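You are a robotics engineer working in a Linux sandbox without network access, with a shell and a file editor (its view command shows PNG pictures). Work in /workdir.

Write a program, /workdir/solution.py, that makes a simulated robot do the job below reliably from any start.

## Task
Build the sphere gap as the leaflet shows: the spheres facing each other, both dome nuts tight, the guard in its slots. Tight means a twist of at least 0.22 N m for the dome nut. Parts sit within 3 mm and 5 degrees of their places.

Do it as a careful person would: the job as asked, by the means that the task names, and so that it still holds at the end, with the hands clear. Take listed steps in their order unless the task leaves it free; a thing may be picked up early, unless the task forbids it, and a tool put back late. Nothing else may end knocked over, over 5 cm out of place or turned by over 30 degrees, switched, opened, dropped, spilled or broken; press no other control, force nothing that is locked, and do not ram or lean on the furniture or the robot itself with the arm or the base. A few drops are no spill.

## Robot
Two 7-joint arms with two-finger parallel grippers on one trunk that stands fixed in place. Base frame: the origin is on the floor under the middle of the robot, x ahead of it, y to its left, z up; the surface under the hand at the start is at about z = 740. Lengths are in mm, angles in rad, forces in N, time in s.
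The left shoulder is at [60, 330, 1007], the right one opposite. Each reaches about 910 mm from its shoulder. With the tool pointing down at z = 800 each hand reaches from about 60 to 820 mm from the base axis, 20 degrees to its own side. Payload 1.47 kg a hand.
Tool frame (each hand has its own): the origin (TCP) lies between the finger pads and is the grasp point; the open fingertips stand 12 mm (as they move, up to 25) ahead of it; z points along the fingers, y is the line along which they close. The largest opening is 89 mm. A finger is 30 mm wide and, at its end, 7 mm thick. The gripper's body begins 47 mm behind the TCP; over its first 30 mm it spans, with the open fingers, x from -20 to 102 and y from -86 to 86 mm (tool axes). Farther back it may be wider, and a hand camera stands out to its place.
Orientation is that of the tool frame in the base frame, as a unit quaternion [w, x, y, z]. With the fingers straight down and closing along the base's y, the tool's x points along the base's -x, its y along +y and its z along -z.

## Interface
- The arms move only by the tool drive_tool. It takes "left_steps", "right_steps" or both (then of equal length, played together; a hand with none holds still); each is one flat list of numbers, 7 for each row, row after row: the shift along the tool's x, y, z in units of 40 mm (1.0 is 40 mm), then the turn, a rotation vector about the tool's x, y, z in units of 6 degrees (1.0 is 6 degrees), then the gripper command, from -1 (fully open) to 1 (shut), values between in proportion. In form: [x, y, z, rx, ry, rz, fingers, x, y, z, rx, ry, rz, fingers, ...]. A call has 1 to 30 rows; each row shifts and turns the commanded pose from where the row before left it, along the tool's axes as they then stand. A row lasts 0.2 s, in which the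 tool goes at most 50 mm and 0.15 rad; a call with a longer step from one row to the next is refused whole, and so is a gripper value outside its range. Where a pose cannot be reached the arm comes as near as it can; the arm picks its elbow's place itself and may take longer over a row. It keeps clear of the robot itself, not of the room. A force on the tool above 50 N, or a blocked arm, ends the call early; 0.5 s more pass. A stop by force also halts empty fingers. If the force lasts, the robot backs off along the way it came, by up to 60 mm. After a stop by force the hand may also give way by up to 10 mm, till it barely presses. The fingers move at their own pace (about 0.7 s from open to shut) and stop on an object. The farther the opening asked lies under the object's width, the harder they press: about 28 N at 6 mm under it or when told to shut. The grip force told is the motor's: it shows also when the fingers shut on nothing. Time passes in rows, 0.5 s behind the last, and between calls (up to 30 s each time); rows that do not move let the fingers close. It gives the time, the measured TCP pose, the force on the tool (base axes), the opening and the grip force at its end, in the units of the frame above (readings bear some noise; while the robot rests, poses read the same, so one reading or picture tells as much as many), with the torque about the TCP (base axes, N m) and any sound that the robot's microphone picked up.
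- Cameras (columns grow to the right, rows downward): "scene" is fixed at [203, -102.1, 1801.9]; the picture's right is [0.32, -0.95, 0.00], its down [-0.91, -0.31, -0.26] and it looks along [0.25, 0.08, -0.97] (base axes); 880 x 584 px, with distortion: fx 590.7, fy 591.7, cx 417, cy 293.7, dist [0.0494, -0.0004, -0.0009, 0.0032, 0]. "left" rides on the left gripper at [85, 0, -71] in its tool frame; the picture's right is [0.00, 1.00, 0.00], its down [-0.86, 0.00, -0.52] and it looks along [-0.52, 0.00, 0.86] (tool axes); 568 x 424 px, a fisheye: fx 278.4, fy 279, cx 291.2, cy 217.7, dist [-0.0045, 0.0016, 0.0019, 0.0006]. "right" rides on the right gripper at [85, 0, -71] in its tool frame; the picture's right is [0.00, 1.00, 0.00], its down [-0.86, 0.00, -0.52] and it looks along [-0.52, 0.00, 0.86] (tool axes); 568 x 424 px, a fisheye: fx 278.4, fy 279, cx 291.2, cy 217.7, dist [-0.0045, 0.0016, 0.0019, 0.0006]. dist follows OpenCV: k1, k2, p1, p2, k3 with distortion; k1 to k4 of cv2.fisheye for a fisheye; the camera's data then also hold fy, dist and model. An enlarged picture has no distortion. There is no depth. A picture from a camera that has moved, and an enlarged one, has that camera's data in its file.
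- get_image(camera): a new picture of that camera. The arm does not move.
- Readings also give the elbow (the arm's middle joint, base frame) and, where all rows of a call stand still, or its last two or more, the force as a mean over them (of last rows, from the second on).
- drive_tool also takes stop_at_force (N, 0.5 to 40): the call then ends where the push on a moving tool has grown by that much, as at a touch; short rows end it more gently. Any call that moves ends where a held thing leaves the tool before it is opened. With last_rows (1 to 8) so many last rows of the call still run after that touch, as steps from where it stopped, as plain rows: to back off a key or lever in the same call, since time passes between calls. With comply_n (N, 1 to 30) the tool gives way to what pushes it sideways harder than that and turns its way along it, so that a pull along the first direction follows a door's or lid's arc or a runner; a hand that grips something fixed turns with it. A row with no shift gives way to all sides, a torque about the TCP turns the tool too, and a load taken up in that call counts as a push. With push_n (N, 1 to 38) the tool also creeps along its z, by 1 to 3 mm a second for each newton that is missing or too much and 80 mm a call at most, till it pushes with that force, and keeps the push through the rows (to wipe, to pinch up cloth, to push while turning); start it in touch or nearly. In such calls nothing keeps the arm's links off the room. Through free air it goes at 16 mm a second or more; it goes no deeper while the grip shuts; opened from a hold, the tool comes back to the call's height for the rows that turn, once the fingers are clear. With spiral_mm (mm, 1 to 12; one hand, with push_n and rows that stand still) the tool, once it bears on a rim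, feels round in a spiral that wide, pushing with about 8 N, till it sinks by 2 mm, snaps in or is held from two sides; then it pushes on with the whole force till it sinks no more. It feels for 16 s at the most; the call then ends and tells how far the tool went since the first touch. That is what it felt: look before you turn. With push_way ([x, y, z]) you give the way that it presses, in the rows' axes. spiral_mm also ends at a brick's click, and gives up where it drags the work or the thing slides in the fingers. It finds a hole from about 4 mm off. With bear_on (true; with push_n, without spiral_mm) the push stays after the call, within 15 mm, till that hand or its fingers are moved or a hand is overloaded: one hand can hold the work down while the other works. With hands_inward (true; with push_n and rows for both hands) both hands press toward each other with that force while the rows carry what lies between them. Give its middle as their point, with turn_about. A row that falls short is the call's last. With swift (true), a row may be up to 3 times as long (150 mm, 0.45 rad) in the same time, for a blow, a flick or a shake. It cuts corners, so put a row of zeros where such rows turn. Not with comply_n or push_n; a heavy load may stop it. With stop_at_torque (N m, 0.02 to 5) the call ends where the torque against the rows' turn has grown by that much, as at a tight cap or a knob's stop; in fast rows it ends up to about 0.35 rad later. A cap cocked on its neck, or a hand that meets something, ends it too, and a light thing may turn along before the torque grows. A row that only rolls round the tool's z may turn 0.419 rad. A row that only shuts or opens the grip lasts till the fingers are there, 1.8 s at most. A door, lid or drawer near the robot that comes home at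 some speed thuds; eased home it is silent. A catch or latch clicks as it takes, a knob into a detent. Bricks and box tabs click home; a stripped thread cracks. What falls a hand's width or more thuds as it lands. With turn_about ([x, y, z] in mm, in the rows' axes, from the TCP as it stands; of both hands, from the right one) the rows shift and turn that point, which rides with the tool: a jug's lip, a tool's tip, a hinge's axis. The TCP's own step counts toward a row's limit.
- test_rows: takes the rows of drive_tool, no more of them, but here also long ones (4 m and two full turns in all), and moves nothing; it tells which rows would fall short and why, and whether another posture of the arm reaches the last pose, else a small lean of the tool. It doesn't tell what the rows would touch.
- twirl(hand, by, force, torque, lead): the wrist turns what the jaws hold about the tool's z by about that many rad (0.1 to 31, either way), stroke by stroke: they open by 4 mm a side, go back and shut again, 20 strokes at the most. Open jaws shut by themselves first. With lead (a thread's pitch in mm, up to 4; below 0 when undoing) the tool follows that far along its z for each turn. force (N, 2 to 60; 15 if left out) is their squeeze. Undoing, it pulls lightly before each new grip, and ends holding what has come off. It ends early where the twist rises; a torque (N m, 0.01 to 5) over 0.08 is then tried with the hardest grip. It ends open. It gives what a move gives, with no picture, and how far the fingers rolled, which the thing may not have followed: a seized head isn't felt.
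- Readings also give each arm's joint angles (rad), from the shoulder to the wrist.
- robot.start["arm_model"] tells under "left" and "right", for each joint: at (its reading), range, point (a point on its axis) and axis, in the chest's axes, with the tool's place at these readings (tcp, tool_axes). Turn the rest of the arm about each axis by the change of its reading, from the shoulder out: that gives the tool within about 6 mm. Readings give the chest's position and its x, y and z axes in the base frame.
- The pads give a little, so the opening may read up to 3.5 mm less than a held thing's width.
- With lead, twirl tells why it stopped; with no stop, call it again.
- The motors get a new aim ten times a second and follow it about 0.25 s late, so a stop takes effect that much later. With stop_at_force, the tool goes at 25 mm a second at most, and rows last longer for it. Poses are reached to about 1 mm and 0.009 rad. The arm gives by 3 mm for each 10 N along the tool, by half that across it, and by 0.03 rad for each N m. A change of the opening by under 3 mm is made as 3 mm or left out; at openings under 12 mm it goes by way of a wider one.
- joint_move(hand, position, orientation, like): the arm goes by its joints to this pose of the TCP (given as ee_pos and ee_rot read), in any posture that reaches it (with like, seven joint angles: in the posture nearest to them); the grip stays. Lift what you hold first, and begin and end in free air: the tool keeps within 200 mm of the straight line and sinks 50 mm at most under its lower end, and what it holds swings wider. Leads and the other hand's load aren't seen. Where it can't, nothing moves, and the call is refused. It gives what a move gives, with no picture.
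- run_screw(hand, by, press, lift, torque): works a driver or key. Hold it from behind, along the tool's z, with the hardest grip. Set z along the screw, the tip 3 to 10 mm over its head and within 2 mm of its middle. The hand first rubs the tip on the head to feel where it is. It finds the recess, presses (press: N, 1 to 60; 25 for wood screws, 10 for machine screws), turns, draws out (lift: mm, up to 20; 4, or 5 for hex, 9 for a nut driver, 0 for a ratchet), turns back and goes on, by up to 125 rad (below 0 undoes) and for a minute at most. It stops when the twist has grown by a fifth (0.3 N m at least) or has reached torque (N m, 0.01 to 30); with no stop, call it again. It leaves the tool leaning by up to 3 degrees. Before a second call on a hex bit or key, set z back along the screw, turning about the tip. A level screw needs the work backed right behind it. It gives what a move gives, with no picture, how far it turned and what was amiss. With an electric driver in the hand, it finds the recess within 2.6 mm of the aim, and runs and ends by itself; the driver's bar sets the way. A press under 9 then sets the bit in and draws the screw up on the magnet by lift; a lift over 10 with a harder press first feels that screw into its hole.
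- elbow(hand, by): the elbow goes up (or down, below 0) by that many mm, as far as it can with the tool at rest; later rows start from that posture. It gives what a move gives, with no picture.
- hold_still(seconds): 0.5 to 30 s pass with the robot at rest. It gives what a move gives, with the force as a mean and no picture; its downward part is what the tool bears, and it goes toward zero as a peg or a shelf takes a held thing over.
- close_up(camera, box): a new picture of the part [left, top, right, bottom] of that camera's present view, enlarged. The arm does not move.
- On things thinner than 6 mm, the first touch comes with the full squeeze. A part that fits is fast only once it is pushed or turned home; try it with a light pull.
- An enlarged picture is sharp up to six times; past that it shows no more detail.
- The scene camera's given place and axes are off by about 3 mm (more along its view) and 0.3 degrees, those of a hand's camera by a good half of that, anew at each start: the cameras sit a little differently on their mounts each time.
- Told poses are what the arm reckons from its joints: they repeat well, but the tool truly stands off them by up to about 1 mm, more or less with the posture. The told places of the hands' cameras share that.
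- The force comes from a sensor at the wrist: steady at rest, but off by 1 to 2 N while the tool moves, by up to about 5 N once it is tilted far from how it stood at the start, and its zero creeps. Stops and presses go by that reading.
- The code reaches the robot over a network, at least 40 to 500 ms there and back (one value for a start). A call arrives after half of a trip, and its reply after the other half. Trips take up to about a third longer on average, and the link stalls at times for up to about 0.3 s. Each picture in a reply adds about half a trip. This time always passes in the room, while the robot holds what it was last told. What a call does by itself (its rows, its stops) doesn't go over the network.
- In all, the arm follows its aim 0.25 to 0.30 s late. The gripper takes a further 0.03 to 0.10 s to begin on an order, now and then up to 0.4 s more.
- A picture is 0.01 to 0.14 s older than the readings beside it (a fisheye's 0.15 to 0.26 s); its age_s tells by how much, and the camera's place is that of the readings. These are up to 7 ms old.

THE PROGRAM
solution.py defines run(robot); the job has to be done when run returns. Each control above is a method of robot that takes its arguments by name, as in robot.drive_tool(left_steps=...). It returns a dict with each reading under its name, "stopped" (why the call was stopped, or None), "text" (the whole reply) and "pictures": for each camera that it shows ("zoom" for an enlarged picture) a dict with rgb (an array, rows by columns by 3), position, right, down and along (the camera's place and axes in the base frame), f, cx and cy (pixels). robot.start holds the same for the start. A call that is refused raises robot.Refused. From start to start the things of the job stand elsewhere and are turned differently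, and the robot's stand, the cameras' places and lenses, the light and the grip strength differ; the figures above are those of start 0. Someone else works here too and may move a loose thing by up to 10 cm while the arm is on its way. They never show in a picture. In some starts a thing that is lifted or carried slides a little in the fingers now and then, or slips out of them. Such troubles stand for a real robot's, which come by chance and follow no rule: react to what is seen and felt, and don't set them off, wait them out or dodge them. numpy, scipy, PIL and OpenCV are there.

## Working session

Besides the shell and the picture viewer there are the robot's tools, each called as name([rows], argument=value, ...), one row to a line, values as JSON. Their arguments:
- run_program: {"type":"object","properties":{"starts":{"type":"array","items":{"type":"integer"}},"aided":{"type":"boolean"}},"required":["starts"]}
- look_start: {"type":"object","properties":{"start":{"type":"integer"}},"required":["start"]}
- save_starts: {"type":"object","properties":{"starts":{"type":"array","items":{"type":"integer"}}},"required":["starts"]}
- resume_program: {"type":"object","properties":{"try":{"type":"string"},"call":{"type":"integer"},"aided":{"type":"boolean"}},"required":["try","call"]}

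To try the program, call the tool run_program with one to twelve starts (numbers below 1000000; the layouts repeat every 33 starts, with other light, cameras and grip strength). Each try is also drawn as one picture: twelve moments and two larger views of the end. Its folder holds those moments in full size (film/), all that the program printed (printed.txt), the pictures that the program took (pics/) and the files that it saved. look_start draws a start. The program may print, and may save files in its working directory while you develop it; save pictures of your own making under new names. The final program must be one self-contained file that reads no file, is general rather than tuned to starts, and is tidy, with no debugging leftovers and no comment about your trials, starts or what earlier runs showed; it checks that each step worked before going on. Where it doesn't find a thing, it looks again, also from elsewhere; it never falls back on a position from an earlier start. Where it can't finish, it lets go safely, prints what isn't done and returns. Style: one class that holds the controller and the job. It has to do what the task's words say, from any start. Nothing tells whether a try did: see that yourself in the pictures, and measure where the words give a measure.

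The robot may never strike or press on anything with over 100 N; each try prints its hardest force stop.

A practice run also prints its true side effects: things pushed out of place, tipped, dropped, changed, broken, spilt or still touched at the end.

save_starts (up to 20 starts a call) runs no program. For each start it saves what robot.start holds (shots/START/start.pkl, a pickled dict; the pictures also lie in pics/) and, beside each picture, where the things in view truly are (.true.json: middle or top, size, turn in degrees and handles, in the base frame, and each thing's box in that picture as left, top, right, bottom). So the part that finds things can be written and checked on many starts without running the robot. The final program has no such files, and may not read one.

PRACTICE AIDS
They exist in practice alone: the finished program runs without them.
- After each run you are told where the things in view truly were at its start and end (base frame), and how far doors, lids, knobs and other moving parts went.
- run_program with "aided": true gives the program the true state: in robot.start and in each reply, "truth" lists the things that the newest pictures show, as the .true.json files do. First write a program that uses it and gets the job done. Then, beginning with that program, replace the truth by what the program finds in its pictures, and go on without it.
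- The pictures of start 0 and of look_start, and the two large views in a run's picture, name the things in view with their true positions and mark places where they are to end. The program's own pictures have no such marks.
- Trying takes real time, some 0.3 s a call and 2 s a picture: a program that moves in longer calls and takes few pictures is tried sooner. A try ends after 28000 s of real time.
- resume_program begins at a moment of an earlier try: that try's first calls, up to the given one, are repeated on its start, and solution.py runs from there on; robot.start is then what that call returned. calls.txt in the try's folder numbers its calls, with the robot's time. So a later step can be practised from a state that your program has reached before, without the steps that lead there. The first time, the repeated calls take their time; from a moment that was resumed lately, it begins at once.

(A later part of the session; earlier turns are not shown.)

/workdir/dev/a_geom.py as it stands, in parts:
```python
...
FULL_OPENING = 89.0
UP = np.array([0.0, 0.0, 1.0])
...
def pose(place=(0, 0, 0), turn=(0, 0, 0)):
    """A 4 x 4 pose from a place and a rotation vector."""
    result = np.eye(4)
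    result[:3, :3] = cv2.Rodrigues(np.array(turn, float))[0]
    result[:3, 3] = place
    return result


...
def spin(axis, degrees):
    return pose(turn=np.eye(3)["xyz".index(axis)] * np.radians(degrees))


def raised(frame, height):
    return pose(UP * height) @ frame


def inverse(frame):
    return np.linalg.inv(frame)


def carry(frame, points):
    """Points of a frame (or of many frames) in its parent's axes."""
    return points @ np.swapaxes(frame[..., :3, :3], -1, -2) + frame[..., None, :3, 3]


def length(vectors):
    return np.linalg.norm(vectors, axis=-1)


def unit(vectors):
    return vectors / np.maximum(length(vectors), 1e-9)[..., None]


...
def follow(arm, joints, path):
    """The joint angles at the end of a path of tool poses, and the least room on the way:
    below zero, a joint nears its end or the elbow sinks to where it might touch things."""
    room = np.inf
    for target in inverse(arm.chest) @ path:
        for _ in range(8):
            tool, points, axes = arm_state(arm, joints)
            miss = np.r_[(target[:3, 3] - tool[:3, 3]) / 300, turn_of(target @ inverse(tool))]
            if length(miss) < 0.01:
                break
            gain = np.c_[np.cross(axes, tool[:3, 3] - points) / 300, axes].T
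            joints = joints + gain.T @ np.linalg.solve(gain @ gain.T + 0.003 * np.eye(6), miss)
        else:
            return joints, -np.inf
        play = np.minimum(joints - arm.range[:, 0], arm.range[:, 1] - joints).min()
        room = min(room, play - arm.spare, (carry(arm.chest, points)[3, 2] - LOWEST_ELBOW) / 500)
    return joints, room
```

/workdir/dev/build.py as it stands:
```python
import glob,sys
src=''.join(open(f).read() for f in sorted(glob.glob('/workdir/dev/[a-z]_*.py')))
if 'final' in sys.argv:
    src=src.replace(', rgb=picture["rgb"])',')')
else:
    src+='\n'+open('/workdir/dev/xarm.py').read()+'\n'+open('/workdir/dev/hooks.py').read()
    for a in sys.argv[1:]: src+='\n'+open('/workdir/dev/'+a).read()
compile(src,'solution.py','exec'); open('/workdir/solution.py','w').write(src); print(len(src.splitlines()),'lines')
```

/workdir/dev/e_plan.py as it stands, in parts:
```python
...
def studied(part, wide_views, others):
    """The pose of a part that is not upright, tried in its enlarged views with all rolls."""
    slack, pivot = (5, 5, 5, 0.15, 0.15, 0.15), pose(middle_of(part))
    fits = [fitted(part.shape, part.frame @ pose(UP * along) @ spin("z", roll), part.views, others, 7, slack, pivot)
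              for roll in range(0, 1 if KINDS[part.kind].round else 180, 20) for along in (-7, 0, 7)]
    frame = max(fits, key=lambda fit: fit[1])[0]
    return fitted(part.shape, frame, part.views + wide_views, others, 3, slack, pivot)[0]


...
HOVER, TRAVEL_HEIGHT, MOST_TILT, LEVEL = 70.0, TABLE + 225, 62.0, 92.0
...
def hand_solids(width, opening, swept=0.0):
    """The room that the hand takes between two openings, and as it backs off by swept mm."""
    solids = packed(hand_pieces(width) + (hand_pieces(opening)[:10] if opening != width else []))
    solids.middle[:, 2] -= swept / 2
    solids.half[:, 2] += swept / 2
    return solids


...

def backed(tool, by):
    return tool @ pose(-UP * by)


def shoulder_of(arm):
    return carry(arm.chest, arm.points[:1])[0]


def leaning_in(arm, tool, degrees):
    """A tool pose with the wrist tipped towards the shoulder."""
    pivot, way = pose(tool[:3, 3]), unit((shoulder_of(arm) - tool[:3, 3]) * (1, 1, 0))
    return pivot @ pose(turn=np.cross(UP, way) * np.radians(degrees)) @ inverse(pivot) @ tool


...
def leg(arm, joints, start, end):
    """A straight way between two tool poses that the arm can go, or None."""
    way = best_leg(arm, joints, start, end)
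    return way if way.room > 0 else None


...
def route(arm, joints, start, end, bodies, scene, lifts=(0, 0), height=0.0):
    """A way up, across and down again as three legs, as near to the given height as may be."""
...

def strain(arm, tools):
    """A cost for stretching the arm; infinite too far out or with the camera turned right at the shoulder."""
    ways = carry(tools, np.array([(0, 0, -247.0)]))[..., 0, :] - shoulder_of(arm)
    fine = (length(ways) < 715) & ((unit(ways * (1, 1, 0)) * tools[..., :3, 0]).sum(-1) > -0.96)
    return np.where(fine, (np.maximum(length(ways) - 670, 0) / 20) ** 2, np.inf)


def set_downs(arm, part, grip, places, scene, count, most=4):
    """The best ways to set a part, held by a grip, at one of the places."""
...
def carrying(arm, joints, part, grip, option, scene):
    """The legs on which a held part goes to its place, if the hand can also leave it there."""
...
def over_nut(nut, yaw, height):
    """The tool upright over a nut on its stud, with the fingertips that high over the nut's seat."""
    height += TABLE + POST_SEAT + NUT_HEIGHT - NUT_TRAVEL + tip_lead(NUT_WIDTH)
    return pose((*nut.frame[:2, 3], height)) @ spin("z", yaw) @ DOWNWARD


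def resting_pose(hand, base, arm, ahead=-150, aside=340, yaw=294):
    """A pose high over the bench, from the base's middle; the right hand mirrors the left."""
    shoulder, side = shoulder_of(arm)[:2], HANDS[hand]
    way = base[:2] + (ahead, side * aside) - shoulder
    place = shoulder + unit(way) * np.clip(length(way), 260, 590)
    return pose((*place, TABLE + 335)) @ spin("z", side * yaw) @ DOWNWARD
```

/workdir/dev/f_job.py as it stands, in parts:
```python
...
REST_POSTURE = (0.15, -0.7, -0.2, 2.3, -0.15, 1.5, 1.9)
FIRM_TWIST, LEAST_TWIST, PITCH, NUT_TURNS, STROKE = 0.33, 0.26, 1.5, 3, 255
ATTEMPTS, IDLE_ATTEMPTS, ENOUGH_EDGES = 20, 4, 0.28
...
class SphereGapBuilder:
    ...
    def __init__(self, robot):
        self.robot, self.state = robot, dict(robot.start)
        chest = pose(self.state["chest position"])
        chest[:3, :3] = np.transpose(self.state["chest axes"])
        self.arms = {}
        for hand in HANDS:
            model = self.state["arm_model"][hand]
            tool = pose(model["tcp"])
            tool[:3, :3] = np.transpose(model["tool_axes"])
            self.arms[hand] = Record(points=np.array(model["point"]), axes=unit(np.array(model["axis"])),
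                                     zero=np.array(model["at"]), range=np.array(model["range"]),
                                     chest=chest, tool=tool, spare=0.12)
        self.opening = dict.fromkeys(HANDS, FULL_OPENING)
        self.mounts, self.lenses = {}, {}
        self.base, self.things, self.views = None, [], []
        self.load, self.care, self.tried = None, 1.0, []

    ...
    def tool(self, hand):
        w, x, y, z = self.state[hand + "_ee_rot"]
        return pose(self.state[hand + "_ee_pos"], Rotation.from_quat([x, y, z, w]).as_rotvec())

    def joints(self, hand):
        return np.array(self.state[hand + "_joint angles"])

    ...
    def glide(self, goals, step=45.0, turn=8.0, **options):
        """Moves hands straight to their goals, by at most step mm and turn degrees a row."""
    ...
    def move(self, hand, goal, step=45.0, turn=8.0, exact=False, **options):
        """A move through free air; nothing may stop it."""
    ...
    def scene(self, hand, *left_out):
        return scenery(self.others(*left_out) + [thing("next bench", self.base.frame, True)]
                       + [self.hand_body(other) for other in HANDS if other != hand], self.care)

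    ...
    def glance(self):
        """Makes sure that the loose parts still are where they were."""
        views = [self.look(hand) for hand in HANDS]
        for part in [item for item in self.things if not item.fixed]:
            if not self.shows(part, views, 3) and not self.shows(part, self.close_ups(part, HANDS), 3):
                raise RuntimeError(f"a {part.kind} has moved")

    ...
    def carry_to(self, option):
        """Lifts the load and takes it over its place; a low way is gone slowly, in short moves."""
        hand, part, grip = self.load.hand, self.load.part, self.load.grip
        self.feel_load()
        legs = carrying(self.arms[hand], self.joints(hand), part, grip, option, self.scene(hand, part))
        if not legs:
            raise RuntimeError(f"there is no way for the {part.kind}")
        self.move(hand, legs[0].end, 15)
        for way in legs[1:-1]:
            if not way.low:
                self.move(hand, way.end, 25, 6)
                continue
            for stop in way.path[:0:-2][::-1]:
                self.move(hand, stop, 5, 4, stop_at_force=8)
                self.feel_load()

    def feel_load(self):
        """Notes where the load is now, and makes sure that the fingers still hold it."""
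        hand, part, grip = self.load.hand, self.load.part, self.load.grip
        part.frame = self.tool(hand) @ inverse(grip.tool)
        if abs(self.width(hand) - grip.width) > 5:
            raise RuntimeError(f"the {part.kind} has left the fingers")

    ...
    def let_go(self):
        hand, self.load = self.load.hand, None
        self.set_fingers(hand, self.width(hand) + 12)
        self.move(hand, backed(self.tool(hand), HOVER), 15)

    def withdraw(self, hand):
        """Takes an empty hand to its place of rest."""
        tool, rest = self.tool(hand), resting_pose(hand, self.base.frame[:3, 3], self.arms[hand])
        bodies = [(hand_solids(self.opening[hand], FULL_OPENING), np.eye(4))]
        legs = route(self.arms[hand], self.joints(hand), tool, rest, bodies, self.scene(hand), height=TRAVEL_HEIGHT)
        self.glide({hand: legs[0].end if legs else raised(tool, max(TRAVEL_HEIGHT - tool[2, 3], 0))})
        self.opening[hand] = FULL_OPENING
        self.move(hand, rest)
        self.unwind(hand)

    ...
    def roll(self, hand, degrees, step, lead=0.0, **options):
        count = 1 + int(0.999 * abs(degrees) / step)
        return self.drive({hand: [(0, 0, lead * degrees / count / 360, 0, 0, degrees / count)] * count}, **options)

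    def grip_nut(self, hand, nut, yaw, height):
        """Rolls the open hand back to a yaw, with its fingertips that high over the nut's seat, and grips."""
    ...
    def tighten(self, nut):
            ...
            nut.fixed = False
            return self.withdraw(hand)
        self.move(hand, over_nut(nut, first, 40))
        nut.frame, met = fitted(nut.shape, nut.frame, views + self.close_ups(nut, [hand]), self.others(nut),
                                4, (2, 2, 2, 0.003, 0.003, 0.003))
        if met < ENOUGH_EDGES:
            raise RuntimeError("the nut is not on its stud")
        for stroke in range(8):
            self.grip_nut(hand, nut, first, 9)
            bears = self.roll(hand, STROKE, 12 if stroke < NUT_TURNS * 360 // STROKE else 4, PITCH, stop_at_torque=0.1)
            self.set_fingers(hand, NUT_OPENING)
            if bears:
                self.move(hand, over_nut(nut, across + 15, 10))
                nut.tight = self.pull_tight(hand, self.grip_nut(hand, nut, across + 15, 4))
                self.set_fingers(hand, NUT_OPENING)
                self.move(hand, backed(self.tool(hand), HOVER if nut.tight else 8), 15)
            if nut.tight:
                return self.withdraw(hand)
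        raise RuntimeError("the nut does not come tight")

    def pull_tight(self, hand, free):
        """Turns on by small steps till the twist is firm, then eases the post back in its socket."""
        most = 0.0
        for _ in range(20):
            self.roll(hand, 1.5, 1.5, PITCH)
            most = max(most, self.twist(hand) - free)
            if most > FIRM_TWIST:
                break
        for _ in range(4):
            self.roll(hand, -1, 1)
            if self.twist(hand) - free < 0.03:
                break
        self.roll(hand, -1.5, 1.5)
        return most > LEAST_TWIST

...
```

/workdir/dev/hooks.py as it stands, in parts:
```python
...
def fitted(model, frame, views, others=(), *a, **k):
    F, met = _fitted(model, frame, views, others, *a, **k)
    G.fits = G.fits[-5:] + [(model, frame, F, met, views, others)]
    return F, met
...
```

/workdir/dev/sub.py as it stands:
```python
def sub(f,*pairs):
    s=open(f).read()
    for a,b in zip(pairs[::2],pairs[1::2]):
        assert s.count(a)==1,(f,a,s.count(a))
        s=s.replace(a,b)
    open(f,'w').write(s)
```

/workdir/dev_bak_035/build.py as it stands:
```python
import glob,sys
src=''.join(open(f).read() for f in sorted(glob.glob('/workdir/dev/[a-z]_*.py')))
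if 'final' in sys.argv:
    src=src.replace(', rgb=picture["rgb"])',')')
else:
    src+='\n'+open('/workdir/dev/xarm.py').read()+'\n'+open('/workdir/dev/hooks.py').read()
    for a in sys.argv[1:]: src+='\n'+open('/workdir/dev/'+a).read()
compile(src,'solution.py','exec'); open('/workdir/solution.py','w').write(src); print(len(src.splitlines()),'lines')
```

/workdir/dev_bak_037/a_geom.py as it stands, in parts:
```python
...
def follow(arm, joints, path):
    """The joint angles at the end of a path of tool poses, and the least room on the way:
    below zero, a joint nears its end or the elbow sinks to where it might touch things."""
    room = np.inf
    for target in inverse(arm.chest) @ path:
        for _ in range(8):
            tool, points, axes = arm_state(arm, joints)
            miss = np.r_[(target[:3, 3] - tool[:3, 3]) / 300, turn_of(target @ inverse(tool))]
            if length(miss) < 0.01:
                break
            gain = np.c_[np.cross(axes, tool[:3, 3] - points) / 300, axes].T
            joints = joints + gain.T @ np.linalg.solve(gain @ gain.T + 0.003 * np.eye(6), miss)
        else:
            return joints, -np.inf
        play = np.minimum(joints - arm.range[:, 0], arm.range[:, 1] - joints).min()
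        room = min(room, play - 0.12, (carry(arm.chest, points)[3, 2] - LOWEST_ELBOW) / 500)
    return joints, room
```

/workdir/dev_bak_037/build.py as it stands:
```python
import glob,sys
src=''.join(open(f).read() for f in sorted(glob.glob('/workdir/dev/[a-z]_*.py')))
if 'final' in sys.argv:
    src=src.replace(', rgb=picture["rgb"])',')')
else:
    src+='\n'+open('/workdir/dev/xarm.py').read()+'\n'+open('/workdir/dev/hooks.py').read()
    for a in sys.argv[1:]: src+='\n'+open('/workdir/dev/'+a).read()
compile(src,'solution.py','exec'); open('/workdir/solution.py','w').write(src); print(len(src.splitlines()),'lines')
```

```bash
cd /workdir/dev; sleep 100; cat r41.txt | tail -8; python3 - <<'E'
from sub import sub
sub('a_geom.py','play - arm.spare,','play - 0.12,')
sub('e_plan.py',
'''def leaning_in(arm, tool, degrees):
    """A tool pose with the wrist tipped towards the shoulder."""
    pivot, way = pose(tool[:3, 3]), unit((shoulder_of(arm) - tool[:3, 3]) * (1, 1, 0))
    return pivot @ pose(turn=np.cross(UP, way) * np.radians(degrees)) @ inverse(pivot) @ tool
''','''def reach_for(arm, tools):
    """The way from the shoulder to the wrist."""
    return carry(tools, np.array([(0, 0, -WRIST)]))[..., 0, :] - shoulder_of(arm)


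def within_reach(arm, tool):
    """A tool pose as it is or, if it would stretch the arm, with the wrist tipped towards the shoulder."""
    pivot, way = pose(tool[:3, 3]), reach_for(arm, tool)
    turn = unit(np.cross(way, UP)) * max(length(way) + 10 - FULL_REACH, 0) / WRIST
    return pivot @ pose(turn=turn) @ inverse(pivot) @ tool


def strain(arm, tools):
    """A cost for stretching the arm; infinite too far out or with the camera turned right at the shoulder."""
    ways = reach_for(arm, tools)
    fine = (length(ways) < FULL_REACH) & ((unit(ways * (1, 1, 0)) * tools[..., :3, 0]).sum(-1) > -0.96)
    return np.where(fine, (np.maximum(length(ways) + 45 - FULL_REACH, 0) / 20) ** 2, np.inf)
''',
'''def strain(arm, tools):
    """A cost for stretching the arm; infinite too far out or with the camera turned right at the shoulder."""
    ways = carry(tools, np.array([(0, 0, -247.0)]))[..., 0, :] - shoulder_of(arm)
    fine = (length(ways) < 715) & ((unit(ways * (1, 1, 0)) * tools[..., :3, 0]).sum(-1) > -0.96)
    return np.where(fine, (np.maximum(length(ways) - 670, 0) / 20) ** 2, np.inf)


''','',
'''def backed(tool, by):''','''WRIST, FULL_REACH = 247.0, 715.0


def backed(tool, by):''',
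'''    return way if way.room > 0 else None''','''    return way if way.room > -arm.leeway else None''',
'''    fits = [fitted(part.shape, part.frame @ pose(UP * along) @ spin("z", roll), part.views, others, 7, slack, pivot)
              for roll''','''    fits = [fitted(part.shape, part.frame @ pose(UP * along) @ spin("z", roll), part.views, others, 7, slack, pivot)
            for roll''')
sub('f_job.py','spare=0.12)','leeway=0.0)',
'''        self.feel_load()
        legs = carrying(self.arms[hand], self.joints(hand), part, grip, option, self.scene(hand, part))
        if not legs:
            raise RuntimeError(f"there is no way for the {part.kind}")
''','''        self.feel_load()
        for leeway, self.care in ((0.0, self.care), (0.07, self.care), (0.07, 0.4)):
            arm = Record(**{**vars(self.arms[hand]), "leeway": leeway})
            legs = carrying(arm, self.joints(hand), part, grip, option, self.scene(hand, part))
            if legs:
                break
        else:
            raise RuntimeError(f"there is no way for the {part.kind}")
''',
'''        self.move(hand, backed(self.tool(hand), HOVER), 15)

    def withdraw''','''        self.move(hand, within_reach(self.arms[hand], backed(self.tool(hand), HOVER)), 15)

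    def withdraw''',
'''        tool, rest = self.tool(hand), resting_pose(hand, self.base.frame[:3, 3], self.arms[hand])
        bodies = [(hand_solids(self.opening[hand], FULL_OPENING), np.eye(4))]
        legs = route(self.arms[hand], self.joints(hand), tool, rest, bodies, self.scene(hand), height=TRAVEL_HEIGHT)
        self.glide({hand: legs[0].end if legs else raised(tool, max(TRAVEL_HEIGHT - tool[2, 3], 0))})
''','''        arm, tool = self.arms[hand], self.tool(hand)
        rest = resting_pose(hand, self.base.frame[:3, 3], arm)
        bodies = [(hand_solids(self.opening[hand], FULL_OPENING), np.eye(4))]
        legs = route(arm, self.joints(hand), tool, rest, bodies, self.scene(hand), height=TRAVEL_HEIGHT)
        self.glide({hand: within_reach(arm, legs[0].end if legs else raised(tool, max(TRAVEL_HEIGHT - tool[2, 3], 0)))})
''',
'''self.grip_nut(hand, nut, first, 9)''','''self.grip_nut(hand, nut, first, 11)''',
'''                self.move(hand, over_nut(nut, across + 15, 10))
                nut.tight = self.pull_tight(hand, self.grip_nut(hand, nut, across + 15, 4))
''','''                self.move(hand, over_nut(nut, across + PULL / 2, 11))
                nut.tight = self.pull_tight(hand, self.grip_nut(hand, nut, across + PULL / 2, 4))
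''',
'''        for _ in range(20):
            self.roll(hand, 1.5, 1.5, PITCH)''','''        for _ in range(round(PULL / 1.5)):
            self.roll(hand, 1.5, 1.5, PITCH)''',
'''FIRM_TWIST, LEAST_TWIST, PITCH, NUT_TURNS, STROKE = 0.33, 0.26, 1.5, 3, 255''',
'''FIRM_TWIST, LEAST_TWIST, PITCH, NUT_TURNS, STROKE, PULL = 0.33, 0.26, 1.5, 3, 255, 48''',
'''raise RuntimeError(f"a {part.kind} has moved")''','''raise RuntimeError(f"one {part.kind} does not show where it was")''')
E
grep -n "across = first" f_job.py; grep -n "def tighten" -A42 f_job.py
```

```text
525:        across = first - 30 - (first - 30 - np.degrees(np.arctan2(*self.base.frame[1::-1, 0]))) % 180
518:    def tighten(self, nut):
519-        """Runs a nut down its stud, stroke by stroke above the electrode, then pulls it tight
520-        in a deeper grip with the fingers at both sides of the electrode."""
521-        hand = "left" if (nut.frame[:3, 3] - self.base.frame[:3, 3])[1] > 0 else "right"
522-        arm, self.opening[hand] = self.arms[hand], NUT_OPENING
523-        way = nut.frame[:3, 3] - shoulder_of(arm)
524-        first = np.degrees(np.arctan2(way[1], way[0])) + 315
525-        across = first - 30 - (first - 30 - np.degrees(np.arctan2(*self.base.frame[1::-1, 0]))) % 180
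526-        legs = route(arm, self.joints(hand), self.tool(hand), over_nut(nut, first - 110, 50),
527-                     [(hand_solids(NUT_WIDTH, FULL_OPENING), np.eye(4))], self.scene(hand), height=TRAVEL_HEIGHT)
528-        if not legs:
529-            raise RuntimeError("there is no way to the nut")
530-        self.travel(hand, legs)
531-        views = self.close_ups(nut, [hand])
532-        if views:
533-            nut.frame = way_up(nut, views[0], self.others(nut))
534-        if tilt_of(nut.frame[:3, 2]) > 20:
535-            nut.fixed = False
536-            return self.withdraw(hand)
537-        self.move(hand, over_nut(nut, first, 40))
538-        nut.frame, met = fitted(nut.shape, nut.frame, views + self.close_ups(nut, [hand]), self.others(nut),
539-                                4, (2, 2, 2, 0.003, 0.003, 0.003))
540-        if met < ENOUGH_EDGES:
541-            raise RuntimeError("the nut is not on its stud")
542-        for stroke in range(8):
543-            self.grip_nut(hand, nut, first, 11)
544-            bears = self.roll(hand, STROKE, 12 if stroke < NUT_TURNS * 360 // STROKE else 4, PITCH, stop_at_torque=0.1)
545-            self.set_fingers(hand, NUT_OPENING)
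546-            if bears:
547-                self.move(hand, over_nut(nut, across + PULL / 2, 11))
548-                nut.tight = self.pull_tight(hand, self.grip_nut(hand, nut, across + PULL / 2, 4))
549-                self.set_fingers(hand, NUT_OPENING)
550-                self.move(hand, backed(self.tool(hand), HOVER if nut.tight else 8), 15)
551-            if nut.tight:
552-                return self.withdraw(hand)
553-        raise RuntimeError("the nut does not come tight")
554-
555-    def pull_tight(self, hand, free):
556-        """Turns on by small steps till the twist is firm, then eases the post back in its socket."""
557-        most = 0.0
558-        for _ in range(round(PULL / 1.5)):
559-            self.roll(hand, 1.5, 1.5, PITCH)
560-            most = max(most, self.twist(hand) - free)
```

```bash
cd /workdir/dev; pkill -f t41.py; sort -n o0.txt o1.txt | tail -7; python3 build.py; awk 'length>120{print FILENAME":"FNR": "length}' [a-z]_*.py; timeout 300 python3 t10.py 131 103
```

```text
125 *eL3(16/4) pL0 pL1 eR2 eL3 nR1 nR4 gR1  31s
126 pL0 pL1 eL2 eL3 nR1 nR2 gR1  16s
127 *eL9(22/21)w10 pL0 pL1 eL2 eL3<JJ> nL1 nR1 gR1  37s
128 *eL7w10 pL1 pL1 eR2 *eR4w10 eL2 nL2 nR1 gR1  59s
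129 *eL5w10 pL0 pL0 eL2 eL3 nR1 nR2 gR1  31s
130 pL1 *pR12(24/60)w38 pL1 eR2 eL2 nL1 nR1 gR1  34s
131 *eL4 pR2(15/15) pL1 eR4(23/15) eL2 nR1 nL5 gR1  43s
1900 lines
131 *eL4 pR2(15/15) pL1 eR4(23/15) eL2 nR1 nL5 gR1  39s
103 pL0 pL1 eR3(16/15) eR5(4/14) nL1 nR1 gR1  30s
```

run_program(starts=[400,353,359,360,416,370])

```text
start 400: the program ran to its end; ended at 612 s after 402 calls; force stops 0; side effects: none; picture: runs/047_start400/film.png
truly, at the start (base frame, mm): electrode post middle [545.0, 259.0, 802.0], turned -13.0 degrees; sphere electrode middle [375.0, 23.0, 763.0], turned -164.0 degrees; electrode post middle [408.0, 179.0, 802.0], turned 28.0 degrees; sphere electrode middle [624.0, 40.0, 757.0], turned 78.0 degrees; spark guard middle [551.0, -130.0, 824.0], turned -64.0 degrees; dome nut middle [360.0, -57.0, 752.0], turned 103.0 degrees; dome nut middle [377.0, 108.0, 752.0], turned 171.0 degrees; electrode holder middle [433.0, 326.0, 760.0], turned -91.0 degrees; varistor middle [390.0, -300.0, 751.0], turned -90.0 degrees; arrester housing middle [510.0, -320.0, 791.0], turned -90.0 degrees; leaflet middle [751.0, -9.0, 873.0], turned -87.0 degrees
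truly, at the end (base frame, mm): electrode post middle [490.0, 15.0, 818.0], turned -91.0 degrees; sphere electrode middle [490.0, 19.0, 867.0], turned 89.0 degrees; electrode post middle [490.0, 165.0, 818.0], turned 89.0 degrees; sphere electrode middle [489.0, 160.0, 867.0], turned -91.0 degrees; spark guard middle [490.0, 90.0, 838.0], turned -90.0 degrees; dome nut middle [490.0, 15.0, 884.0], turned 110.0 degrees; dome nut middle [490.0, 165.0, 884.0], turned 177.0 degrees; varistor middle [390.0, -300.0, 751.0], turned -90.0 degrees; arrester housing middle [510.0, -320.0, 791.0], turned -90.0 degrees; varistor middle [390.0, -370.0, 751.0], turned -90.0 degrees; electrode holder middle [433.0, 326.0, 760.0], turned -91.0 degrees; varistor middle [390.0, -440.0, 751.0], turned -90.0 degrees; varistor middle [510.0, -420.0, 751.0], turned -90.0 degrees
The sphere gap is built.

start 353: the program ran to its end; ended at 741 s after 438 calls; force stops 0; side effects: none; picture: runs/047_start353/film.png
truly, at the start (base frame, mm): electrode post middle [523.0, 306.0, 802.0], turned 43.0 degrees; sphere electrode middle [403.0, 104.0, 757.0], turned 85.0 degrees; electrode post middle [655.0, 243.0, 802.0], turned 108.0 degrees; sphere electrode middle [337.0, 207.0, 757.0], turned -105.0 degrees; spark guard middle [524.0, -257.0, 824.0], turned 167.0 degrees; dome nut middle [441.0, -319.0, 752.0], turned 174.0 degrees; dome nut middle [399.0, -244.0, 752.0], turned -130.0 degrees; varistor middle [440.0, -400.0, 751.0], turned -90.0 degrees; arrester housing middle [560.0, -420.0, 791.0], turned -90.0 degrees; varistor middle [440.0, -470.0, 751.0], turned -90.0 degrees; leaflet middle [763.0, -81.0, 873.0], turned -93.0 degrees; varistor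 middle [440.0, -540.0, 751.0], turned -90.0 degrees; varistor middle [560.0, -520.0, 751.0], turned -90.0 degrees
truly, at the end (base frame, mm): electrode post middle [540.0, -85.0, 818.0], turned 89.0 degrees; sphere electrode middle [539.0, 60.0, 867.0], turned -92.0 degrees; electrode post middle [540.0, 65.0, 818.0], turned 89.0 degrees; sphere electrode middle [540.0, -81.0, 867.0], turned 87.0 degrees; spark guard middle [540.0, -11.0, 838.0], turned 90.0 degrees; dome nut middle [540.0, 65.0, 884.0], turned -180.0 degrees; dome nut middle [540.0, -85.0, 884.0], turned -140.0 degrees; varistor middle [440.0, -400.0, 751.0], turned -90.0 degrees; arrester housing middle [560.0, -420.0, 791.0], turned -90.0 degrees; varistor middle [440.0, -470.0, 751.0], turned -90.0 degrees; electrode holder middle [481.0, 232.0, 760.0], turned -85.0 degrees; varistor middle [440.0, -540.0, 751.0], turned -90.0 degrees; varistor middle [560.0, -520.0, 751.0], turned -90.0 degrees
The sphere gap is built.

start 359: the program ran to its end; ended at 929 s after 534 calls; force stops 0; side effects: none; picture: runs/047_start359/film.png
truly, at the start (base frame, mm): electrode post middle [258.0, 14.0, 802.0], turned -121.0 degrees; sphere electrode middle [303.0, -31.0, 757.0], turned 97.0 degrees; electrode post middle [585.0, 248.0, 802.0], turned 138.0 degrees; sphere electrode middle [373.0, 95.0, 763.0], turned -176.0 degrees; spark guard middle [417.0, -252.0, 824.0], turned -166.0 degrees; dome nut middle [277.0, -75.0, 752.0], turned 62.0 degrees; dome nut middle [522.0, -9.0, 752.0], turned 31.0 degrees; electrode holder middle [420.0, 220.0, 760.0], turned -90.0 degrees; arrester housing middle [460.0, -420.0, 791.0], turned -90.0 degrees; varistor middle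 [340.0, -400.0, 751.0], turned -90.0 degrees; leaflet middle [698.0, -25.0, 873.0], turned -81.0 degrees; varistor middle [340.0, -470.0, 751.0], turned -90.0 degrees
truly, at the end (base frame, mm): electrode post middle [440.0, 65.0, 818.0], turned -91.0 degrees; sphere electrode middle [440.0, -80.0, 867.0], turned 89.0 degrees; electrode post middle [440.0, -85.0, 818.0], turned 89.0 degrees; sphere electrode middle [440.0, 59.0, 867.0], turned -91.0 degrees; spark guard middle [440.0, -10.0, 838.0], turned -90.0 degrees; dome nut middle [440.0, 65.0, 884.0], turned 57.0 degrees; dome nut middle [440.0, -85.0, 884.0], turned 17.0 degrees; varistor middle [340.0, -400.0, 751.0], turned -90.0 degrees; arrester housing middle [460.0, -420.0, 791.0], turned -90.0 degrees; varistor middle [340.0, -470.0, 751.0], turned -90.0 degrees; electrode holder middle [420.0, 220.0, 760.0], turned -90.0 degrees; varistor middle [340.0, -540.0, 751.0], turned -90.0 degrees; varistor middle [460.0, -520.0, 751.0], turned -90.0 degrees
Trouble: the left hand was stopped: stopped in row 4 (left hand): the held thing left the tool; the commanded pose is now the measured one.
Trouble: the nut is not where it was.
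The sphere gap is built.

start 360: the program ran to its end; ended at 666 s after 455 calls; force stops 0; side effects: none; picture: runs/047_start360/film.png
truly, at the start (base frame, mm): electrode post middle [629.0, 22.0, 802.0], turned -64.0 degrees; sphere electrode middle [369.0, 202.0, 757.0], turned 119.0 degrees; electrode post middle [616.0, 111.0, 802.0], turned 102.0 degrees; sphere electrode middle [520.0, 174.0, 761.0], turned -142.0 degrees; spark guard middle [601.0, -274.0, 824.0], turned -14.0 degrees; dome nut middle [372.0, -94.0, 752.0], turned -39.0 degrees; dome nut middle [404.0, -265.0, 752.0], turned -59.0 degrees; varistor middle [440.0, -400.0, 751.0], turned -90.0 degrees; arrester housing middle [560.0, -420.0, 791.0], turned -90.0 degrees; varistor middle [440.0, -470.0, 751.0], turned -90.0 degrees; electrode holder middle [536.0, 233.0, 760.0], turned -88.0 degrees; varistor middle [440.0, -540.0, 751.0], turned -90.0 degrees
truly, at the end (base frame, mm): electrode post middle [540.0, -85.0, 818.0], turned -91.0 degrees; sphere electrode middle [540.0, -81.0, 867.0], turned 88.0 degrees; electrode post middle [540.0, 65.0, 818.0], turned 90.0 degrees; sphere electrode middle [540.0, 60.0, 867.0], turned -90.0 degrees; spark guard middle [540.0, -10.0, 838.0], turned -90.0 degrees; dome nut middle [540.0, -85.0, 884.0], turned -47.0 degrees; dome nut middle [540.0, 65.0, 884.0], turned -46.0 degrees; varistor middle [440.0, -400.0, 751.0], turned -90.0 degrees; arrester housing middle [560.0, -420.0, 791.0], turned -90.0 degrees; varistor middle [440.0, -470.0, 751.0], turned -90.0 degrees; electrode holder middle [535.0, 233.0, 760.0], turned -88.0 degrees; varistor middle [440.0, -540.0, 751.0], turned -90.0 degrees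; varistor middle [560.0, -520.0, 751.0], turned -90.0 degrees
The sphere gap is built.

start 416: the program ran to its end; ended at 702 s after 448 calls; force stops 0; side effects: gap nut0 on the floor; picture: runs/047_start416/film.png
truly, at the start (base frame, mm): electrode post middle [271.0, 301.0, 802.0], turned -133.0 degrees; sphere electrode middle [316.0, 180.0, 762.0], turned 76.0 degrees; electrode post middle [534.0, 39.0, 802.0], turned 128.0 degrees; sphere electrode middle [394.0, 47.0, 766.0], turned -36.0 degrees; spark guard middle [482.0, -197.0, 824.0], turned 54.0 degrees; dome nut middle [288.0, -141.0, 752.0], turned 59.0 degrees; dome nut middle [271.0, -222.0, 752.0], turned -21.0 degrees; arrester housing middle [460.0, -370.0, 791.0], turned -90.0 degrees; electrode holder middle [434.0, 268.0, 760.0], turned -94.0 degrees; varistor middle [340.0, -350.0, 751.0], turned -90.0 degrees; varistor middle [340.0, -420.0, 751.0], turned -90.0 degrees; varistor middle [460.0, -470.0, 751.0], turned -90.0 degrees; leaflet middle [674.0, 40.0, 873.0], turned -90.0 degrees; varistor middle [340.0, -490.0, 751.0], turned -90.0 degrees
truly, at the end (base frame, mm): electrode post middle [440.0, 115.0, 818.0], turned -90.0 degrees; sphere electrode middle [440.0, 111.0, 867.0], turned -90.0 degrees; electrode post middle [440.0, -35.0, 818.0], turned 89.0 degrees; sphere electrode middle [440.0, -31.0, 867.0], turned 88.0 degrees; spark guard middle [482.0, -197.0, 824.0], turned 54.0 degrees; dome nut middle [440.0, -35.0, 884.0], turned -12.0 degrees; varistor middle [340.0, -350.0, 751.0], turned -90.0 degrees; arrester housing middle [460.0, -370.0, 791.0], turned -90.0 degrees; varistor middle [340.0, -420.0, 751.0], turned -90.0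 degrees; electrode holder middle [434.0, 268.0, 760.0], turned -94.0 degrees; varistor middle [340.0, -490.0, 751.0], turned -90.0 degrees; varistor middle [460.0, -470.0, 751.0], turned -90.0 degrees
Trouble: the right hand was stopped: stopped in row 8 (right hand): the held thing left the tool; the commanded pose is now the measured one.
Trouble: no nut can be brought to its seat.
Trouble: no nut can be brought to its seat.
Trouble: no nut can be brought to its seat.
Trouble: no nut can be brought to its seat.
Trouble: no nut can be brought to its seat.
Not done: 1 nut(s) to seat, 1 guard(s) to seat, 1 nut(s) to tighten.

start 370: the program ran to its end; ended at 966 s after 589 calls; force stops 0; side effects: none; picture: runs/047_start370/film.png
truly, at the start (base frame, mm): electrode post middle [326.0, 183.0, 802.0], turned -29.0 degrees; sphere electrode middle [347.0, 55.0, 757.0], turned -10.0 degrees; electrode post middle [399.0, -23.0, 802.0], turned 148.0 degrees; sphere electrode middle [442.0, 180.0, 757.0], turned 23.0 degrees; spark guard middle [523.0, -260.0, 824.0], turned 20.0 degrees; dome nut middle [572.0, 68.0, 752.0], turned -111.0 degrees; dome nut middle [322.0, -75.0, 752.0], turned -179.0 degrees; arrester housing middle [510.0, -370.0, 791.0], turned -90.0 degrees; electrode holder middle [470.0, 272.0, 760.0], turned -90.0 degrees; varistor middle [390.0, -350.0, 751.0], turned -90.0 degrees; varistor middle [390.0, -420.0, 751.0], turned -90.0 degrees; varistor middle [510.0, -470.0, 751.0], turned -90.0 degrees; varistor middle [390.0, -490.0, 751.0], turned -90.0 degrees; leaflet middle [718.0, 38.0, 873.0], turned -87.0 degrees
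truly, at the end (base frame, mm): electrode post middle [490.0, 115.0, 818.0], turned -90.0 degrees; sphere electrode middle [490.0, 110.0, 867.0], turned -91.0 degrees; electrode post middle [490.0, -35.0, 818.0], turned 89.0 degrees; sphere electrode middle [490.0, -31.0, 867.0], turned 90.0 degrees; spark guard middle [476.0, -224.0, 824.0], turned 24.0 degrees; dome nut middle [531.0, -140.0, 752.0], turned 46.0 degrees; dome nut middle [490.0, -35.0, 884.0], turned -163.0 degrees; varistor middle [390.0, -350.0, 751.0], turned -90.0 degrees; arrester housing middle [510.0, -370.0, 791.0], turned -90.0 degrees; varistor middle [390.0, -420.0, 751.0], turned -90.0 degrees; electrode holder middle [470.0, 272.0, 760.0], turned -90.0 degrees; varistor middle [390.0, -490.0, 751.0], turned -90.0 degrees; varistor middle [510.0, -470.0, 751.0], turned -90.0 degrees
Trouble: the right hand was stopped: stopped in row 6 (right hand): the held thing left the tool; the commanded pose is now the measured one.
Trouble: the right hand was stopped: stopped in row 8 (right hand): the held thing left the tool; the commanded pose is now the measured one.
Trouble: the nut is not where it was.
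Trouble: the right hand was stopped: stopped in row 6 (right hand): the held thing left the tool; the commanded pose is now the measured one.
Trouble: one nut does not show where it was.
Trouble: one nut does not show where it was.
Trouble: one nut does not show where it was.
Trouble: one nut does not show where it was.
Not done: 1 nut(s) to seat, 1 guard(s) to seat, 1 nut(s) to tighten.
```

```bash
cd /workdir; grep -v " roll\| JM \|unwound" runs/047_start370/log.txt | tail -48 | cut -c1-420; echo; grep -v " roll\| JM \|unwound" runs/047_start416/log.txt | tail -22 | cut -c1-330
```

```text
 274  466  664 PLAN seat right nut[322.2 -75.9 751.9] t0 y120 -> [489.8 -35.  876.4] cost 1.1 care 1.0 w33 open 53 depth 7 tilt 0/0 yaw 90/95
 277  473  670  confirm 0.7 ov035 d[-0.6 -0.1 -0.1] r[0.  0.  0.3] met 0.61 n9 fresh 0.52 
 280  479  677  confirm 0.3 ov036 d[-0.2 -0.  -0. ] r[-0.   0.  -0.1] met 0.51 n2 fresh 0.55 
 284  483  680   shut 34.0 None
 284  483  680  pick True width 34.0 [-0.1, -0.6, 0.2] 
 288  488  690  sight 1.1 ov037 d[ 0.2 -0.4 -2.3] r[-0.1 -0.   0. ] met 0.46 n2 w 34.0  
 294  492  697  sight 2.2 ov038 d[ 1.2  0.5 -2.3] r[ 0. -0. -0.] met 0.46 n2 w 34.0  
 298  498  704  lower -1.4 [-0.3, -0.5, 0.4] stopped in row 11 
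 302  500  709  seated nut#[489.7 -35.  888.7] t1 y125 ov039 d[-0.3 -0.5  1.7] r[-0.  -0.  -0.1] met 0.66 n2 
 306  504  715  glance g0.51 n0.54
 373  613  863  tightened True
 375  613  866  glance g0.53 n0.60
 375  613  874 PLAN PARK right nut[581.5 -74.4 752. ] t178 y-103 -> [335.7   9.8 759.5] cost 10.0 care 1.0 w33 open 53 depth 6 tilt 28/43 yaw -91/-119
 378  625  884  confirm 2.5 ov040 d[-0.1 -0.1 -0.1] r[ 1.2  6.6 -1.9] met 0.59 n2 fresh 0.61 
 381  631  890 TROUBLE in confirm the nut is not where it was ov041 d[ 0.1 -0.  -0. ] r[ 0.  0. -0.] met 0.02 n1
 405  668  939 survey base[490.1  39.7 756.6] t0 y90; post#[489.7 -35.2 818.4] t0 y90; post#[490.2 115.1 818.1] t0 y90; electrode#[490.1 -31.1 867.3] t90 y89; electrode#[490.1 109.7 867. ] t90 y-91; nut#[490.6 -35.9 888.7] t1 y125; leaflet[697.5  35.5 873.3] t29 y-87; holder[470.6 272.1 760. ] t0 y-90; guard[ 522.3 -261.5  823.8] t0 y20; nut[ 531.7 -140.6  761. ] t0 y-120
 405  668  950 PLAN seat right nut[ 531.7 -140.6  761. ] t0 y-120 -> [490.2 115.1 876.1] cost 0.8 care 1.0 w33 open 53 depth 7 tilt 0/0 yaw -90/-89
 408  687  961  confirm 36.4 ov043 d[0.2 0.9 1.4] r[ 0.5 -1.1 -0.1] met 0.57 n9 fresh 0.56 
 408  687  961  pick False width 52.9 [0.3, -0.5, -0.3] 
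 412  696  970  glance g0.50 n0.65
 412  696  982 PLAN PARK right guard[ 522.3 -261.5  823.8] t0 y20 -> [ 409.8 -200.2  740. ] cost 1.9 care 1.0 w68 open 88 depth 12 tilt 0/0 yaw -160/-160
 415  709  988  confirm 0.7 ov044 d[ 0.5  0.5 -0.3] r[-0.2  0.3 -0. ] met 0.47 n9 fresh 0.47 
 418  713  993  confirm 0.6 ov045 d[0.6 0.2 0.1] r[-0.  -0.2 -0. ] met 0.50 n2 fresh 0.53 
 422  717  997   shut 68.1 None
 422  717  997  pick True width 68.1 [0.7, -0.6, -0.1] 
 424  719 1000 STOP drive_tool stopped in row 6 (right hand): the held thing left the tool; the commanded pose is now the measured one
 424  719 1000 TROUBLE in carry_to the right hand was stopped: stopped in row 6 (right hand): the held thing left the tool; the commanded pose is now the measured one ov046 d[0.2 0.1 0.7] r[ 0.  -0.3 -0. ] met 0.53 n1
 450  755 1048 survey base[490.1  39.7 756.6] t0 y90; post#[489.7 -35.2 818.4] t0 y90; post#[490.2 115.1 818.1] t0 y90; electrode#[490.1 -31.1 867.3] t90 y89; electrode#[490.1 109.7 867. ] t90 y-91; nut#[490.6 -35.9 888.7] t1 y125; leaflet[696.6  35.8 874.4] t29 y-87; holder[470.6 271.7 760. ] t0 y-90; guard[ 476.  -224.8  823.8] t0 y24; nut[ 531.9 -140.5  761. ] t0 y-95
 450  755 1060 PLAN seat right nut[ 531.9 -140.5  761. ] t0 y-95 -> [490.2 115.1 876.1] cost 4.0 care 1.0 w33 open 53 depth 7 tilt 30/30 yaw -0/-59
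 454  777 1071  confirm 37.5 ov048 d[-0.3 -0.2  0.2] r[ 0.6 -0.8 -0.2] met 0.49 n9 fresh 0.66 
 454  777 1071  pick False width 54.1 [2.6, 0.5, 0.0] 
 461  789 1085 TROUBLE in glance one nut does not show where it was ov049 d[0.3 0.5 0.4] r[-0.  0. -0.] met 0.09 n2
 485  817 1124 survey base[490.1  39.7 756.6] t0 y90; post#[489.7 -35.2 818.4] t0 y90; post#[490.2 115.1 818.1] t0 y90; electrode#[490.1 -31.1 867.3] t90 y89; electrode#[490.1 109.7 867. ] t90 y-91; nut#[490.6 -35.9 888.7] t1 y125; leaflet[699.   36.4 872.6] t30 y-87; holder[470.3 272.  760. ] t0 y-90; guard[ 475.9 -224.7  823.8] t0 y24; nut[ 532.1 -140.5  761.7] t0 y55
 485  817 1136 PLAN seat right nut[ 532.1 -140.5  761.7] t0 y55 -> [490.2 115.1 876.1] cost 3.7 care 1.0 w33 open 53 depth 7 tilt 15/15 yaw 165/136
 488  834 1144  confirm 36.8 ov051 d[0.7 0.1 0.6] r[1.2 0.  0.1] met 0.58 n9 fresh 0.51 
 488  834 1144  pick False width 53.6 [1.4, -0.1, -0.7] 
 494  841 1155 TROUBLE in glance one nut does not show where it was ov052 d[-0.1  0.3  0.1] r[-0.1  0.  -0. ] met 0.09 n2
 518  872 1196 survey base[490.1  39.7 756.6] t0 y90; post#[489.7 -35.2 818.4] t0 y90; post#[490.2 115.1 818.1] t0 y90; electrode#[490.1 -31.1 867.3] t90 y89; electrode#[490.1 109.7 867. ] t90 y-91; nut#[490.6 -35.9 888.7] t1 y125; leaflet[697.7  35.7 873.6] t30 y-87; holder[469.9 272.1 760. ] t0 y-90; guard[ 476.2 -224.9  823.8] t0 y24; nut[ 531.8 -140.6  761. ] t0 y175
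 518  872 1208 PLAN seat right nut[ 531.8 -140.6  761. ] t0 y175 -> [490.2 115.1 876.1] cost 4.0 care 1.0 w33 open 53 depth 7 tilt 30/30 yaw -0/-59
 522  894 1219  confirm 37.9 ov054 d[ 0.1  0.4 -0.1] r[ 3.  -0.3  0.3] met 0.52 n9 fresh 0.66 
 522  894 1219  pick False width 53.6 [2.3, 0.3, -0.5] 
 529  906 1233 TROUBLE in glance one nut does not show where it was ov055 d[0.5 0.5 0.7] r[-0. -0. -0.] met 0.06 n2
 553  935 1273 survey base[490.1  39.7 756.6] t0 y90; post#[489.7 -35.2 818.4] t0 y90; post#[490.2 115.1 818.1] t0 y90; electrode#[490.1 -31.1 867.3] t90 y89; electrode#[490.1 109.7 867. ] t90 y-91; nut#[490.6 -35.9 888.7] t1 y125; leaflet[698.1  36.3 873.7] t30 y-87; holder[469.7 272.7 760. ] t0 y-90; guard[ 476.2 -224.7  823.8] t0 y24; nut[ 532.7 -140.4  760. ] t0 y-30
 553  935 1283 PLAN seat right nut[ 532.7 -140.4  760. ] t0 y-30 -> [490.2 115.1 876.1] cost 4.1 care 1.0 w33 open 53 depth 7 tilt 15/15 yaw -150/136
 556  951 1290  confirm 36.5 ov057 d[1.3 0.8 1.4] r[ 1.2 -0.3 -0.5] met 0.57 n9 fresh 0.50 
 556  951 1290  pick False width 53.6 [1.4, -0.1, 0.0] 
 562  959 1300 TROUBLE in glance one nut does not show where it was ov058 d[0.2 0.4 0.4] r[-0.1  0.  -0. ] met 0.07 n2
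 570  966 1306 END

 233  358  529 PLAN seat right nut[ 270.5 -223.3  751.9] t0 y150 -> [440.  -34.2 876.7] cost 1.3 care 1.0 w33 open 53 depth 7 tilt 0/0 yaw -90/-86
 236  376  539  confirm 1.0 ov031 d[ 0.9  0.2 -0. ] r[-0.  -0.  -0.4] met 0.63 n9 fresh 0.55 
 239  382  545  confirm 0.3 ov032 d[ 0.2 -0.2  0. ] r[ 0.  -0.  -0.2] met 0.68 n2 fresh 0.58 
 243  387  550   shut 33.9 None
 243  387  550  pick True width 33.9 [-0.4, 0.3, -0.2] 
 247  393  562  sight 0.7 ov033 d[-0.3 -4.9 -1.2] r[ 0.  0. -0.] met 0.45 n2 w 33.9  
 253  398  570  sight 0.7 ov034 d[-0.1 -6.4 -2.6] r[-0.2 -0.   0. ] met 0.48 n2 w 33.9  
 257  404  577  lower -0.4 [-0.1, -0.2, -0.1] stopped in row 10 
 261  407  583  seated nut#[440.1 -35.4 886.3] t0 y154 ov035 d[ 0.2 -1.2 -1.9] r[-0.  -0.  -0.1] met 0.64 n2 
 266  416  593  glance g0.59
 338  538  756  tightened True
 340  538  759  glance g0.58
 340  538  759 TROUBLE in next_plan no nut can be brought to its seat None d[-0.   0.3 -1.1] r[0.2 0.1 0.4] met 0.58 n2
 363  569  803 survey base[439.9  40.3 756.6] t0 y90; post#[440.  115.9 818.7] t0 y-90; post#[439.9 -34.4 818.7] t0 y90; electrode#[439.6 111.  867.4] t90 y-90; electrode#[440.2 -29.2 867.6] t90 y91; nut#[439.8 -35.4 888.8] t0 y154; leaflet[655.1  41.3 871.1] t30 y-90; holder[434.1 269.6 760. ] t0 y-94; guard[ 482.4 -197.6  823.
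 363  569  803 TROUBLE in next_plan no nut can be brought to its seat None d[-0.3 -0.1 -1.2] r[-0.4  0.5 -0.6] met 0.50 n8
 386  607  852 survey base[439.9  40.3 756.6] t0 y90; post#[440.  115.9 818.7] t0 y-90; post#[439.9 -34.4 818.7] t0 y90; electrode#[439.6 111.  867.4] t90 y-90; electrode#[440.2 -29.2 867.6] t90 y91; nut#[439.8 -35.4 888.8] t0 y154; leaflet[655.6  41.6 871.3] t30 y-90; holder[434.  269.5 760. ] t0 y-94; guard[ 482.3 -197.   823.
 386  607  853 TROUBLE in next_plan no nut can be brought to its seat None d[-0.1 -0.9 -2.2] r[-0.7  0.7 -1.7] met 0.52 n8
 410  648  906 survey base[439.9  40.3 756.6] t0 y90; post#[440.  115.9 818.7] t0 y-90; post#[439.9 -34.4 818.7] t0 y90; electrode#[439.6 111.  867.4] t90 y-90; electrode#[440.2 -29.2 867.6] t90 y91; nut#[439.8 -35.4 888.8] t0 y154; leaflet[654.7  41.1 871.4] t30 y-90; holder[433.6 269.2 760. ] t0 y-94; guard[ 482.3 -197.3  823.
 410  648  906 TROUBLE in next_plan no nut can be brought to its seat None d[ 0.   0.1 -0.5] r[ 0.3 -0.  -0.2] met 0.50 n8
 433  686  955 survey base[439.9  40.3 756.6] t0 y90; post#[440.  115.9 818.7] t0 y-90; post#[439.9 -34.4 818.7] t0 y90; electrode#[439.6 111.  867.4] t90 y-90; electrode#[440.2 -29.2 867.6] t90 y91; nut#[439.8 -35.4 888.8] t0 y154; leaflet[656.1  41.7 871.5] t30 y-90; holder[434.1 269.5 760. ] t0 y-94; guard[ 482.2 -197.   823.
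 433  686  955 TROUBLE in next_plan no nut can be brought to its seat None d[ 0.3 -0.1 -0.2] r[-0.1  0.5 -0.6] met 0.53 n8
 441  702  967 END
```

```bash
cd /workdir; python3 - <<'E'
import glob,re
for f in sorted(glob.glob('runs/047*/log.txt')):
    seq=[];out=[]
    for l in open(f):
        m=re.search(r'roll 1\.5 yaw.* w ([\d.]+) \[.*\] \[.*, (-?[\d.]+)\]',l)
        if m: seq.append((float(m.group(2)),float(m.group(1))))
        elif seq:
            out.append(' '.join('%2d'%round(100*s[0]) for s in seq)); seq=[]
    print(f.split('/')[1]); [print('   ',o) for o in out]
E
grep -h "roll 255" runs/047_start400/log.txt runs/047_start353/log.txt | cut -c1-130
```

```text
047_start353
     1  2 17 19 17 16 12  9  6  4  8 16 20 25 28 30 38
     3  8 14 17 21 24 26 29 31 30 29 32 36
047_start359
     2 22 23 23 20 20 17 15 12 10  2  9 18 22 31
     4 13 17 18 20 22 24 26 26 26 32 32 32 16 18 22 27 32 36
047_start360
    12 12  9  8  6 13 14 19 22 24 27 29 24 23 22 20 20 17 16 13 12  5  4 14 20 28 27 27 29 23 21 21
     4 21 18 18 16  9  9  8 15 22 27 29 32 34
047_start370
     3 31 26 26 22 24 21 17 15  7 13 20 28 33 35
047_start400
     1 12 14 17 19 20 22 11 16 24 28 29 33 32 35
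     5  6  6  6  6  8 14 15 24 27 29 35 41
047_start416
     9 -3  0  0 -3  9  8 18 24 21 18 18 13 11  9 14 22 29 31 37
 196  310  472   roll 255.0 yaw 39.2 z 907.7 w 33.6 [0.4, 0.0, 0.1] [-0.08, 0.02, 0.0] None
 203  325  493   roll 255.0 yaw 38.9 z 907.8 w 33.1 [1.2, -0.5, 0.7] [-0.11, -0.06, 0.02] None
 210  340  517   roll 255.0 yaw 38.8 z 907.9 w 32.8 [0.7, 0.2, 0.2] [-0.05, 0.04, 0.03] None
 217  354  534   roll 255.0 yaw 38.8 z 907.5 w 32.5 [0.2, 0.6, 0.2] [-0.08, 0.0, 0.03] None
 224  366  547   roll 255.0 yaw -112.3 z 907.5 w 31.6 [0.4, 0.9, 0.0] [-0.07, 0.04, -0.02] stopped in row 13 
 298  469  691   roll 255.0 yaw 98.9 z 907.7 w 33.9 [0.0, 0.4, 0.3] [-0.05, 0.0, 0.02] None
 305  486  717   roll 255.0 yaw 98.9 z 906.5 w 33.1 [0.1, 0.6, 0.4] [-0.06, 0.01, 0.04] None
 312  501  738   roll 255.0 yaw 98.6 z 909.1 w 32.5 [-0.9, -0.3, 3.6] [-0.03, 0.03, 0.07] None
 319  516  757   roll 255.0 yaw 98.3 z 908.3 w 32.5 [-0.2, -0.1, 3.0] [-0.1, -0.05, 0.06] None
 326  528  772   roll 255.0 yaw -49.8 z 907.8 w 32.5 [-0.2, 0.0, 1.2] [-0.08, -0.01, 0.01] stopped in row 13 
 224  389  548   roll 255.0 yaw 86.8 z 907.5 w 33.5 [0.7, 0.2, -0.8] [-0.01, 0.01, -0.01] None
 231  407  573   roll 255.0 yaw 86.9 z 907.3 w 34.1 [0.6, 0.2, -0.9] [0.01, 0.03, -0.01] None
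 238  422  591   roll 255.0 yaw 87.1 z 908.3 w 32.9 [-0.6, -1.3, 1.1] [-0.1, 0.08, 0.02] None
 245  439  614   roll 255.0 yaw 86.9 z 907.7 w 32.5 [-0.4, -1.4, 1.5] [-0.07, 0.06, 0.01] None
 252  453  632   roll 255.0 yaw -71.8 z 908.8 w 31.9 [-0.3, -0.4, 1.8] [0.02, 0.02, -0.04] stopped in row 15 
 327  564  786   roll 255.0 yaw 31.2 z 907.0 w 34.1 [-0.6, 0.8, -0.6] [0.07, 0.13, 0.01] None
 334  581  806   roll 255.0 yaw 31.1 z 907.3 w 33.5 [0.5, -0.6, -0.5] [0.05, 0.04, 0.0] None
 341  597  827   roll 255.0 yaw 30.9 z 908.0 w 32.5 [0.8, 0.1, -0.3] [-0.02, 0.07, 0.02] None
 348  613  847   roll 255.0 yaw 31.1 z 908.0 w 31.9 [0.7, 0.0, -0.3] [0.0, 0.05, -0.01] None
 355  626  862   roll 255.0 yaw -120.5 z 908.4 w 31.6 [0.9, 0.5, 0.6] [-0.01, 0.02, -0.02] stopped in row 13 
```

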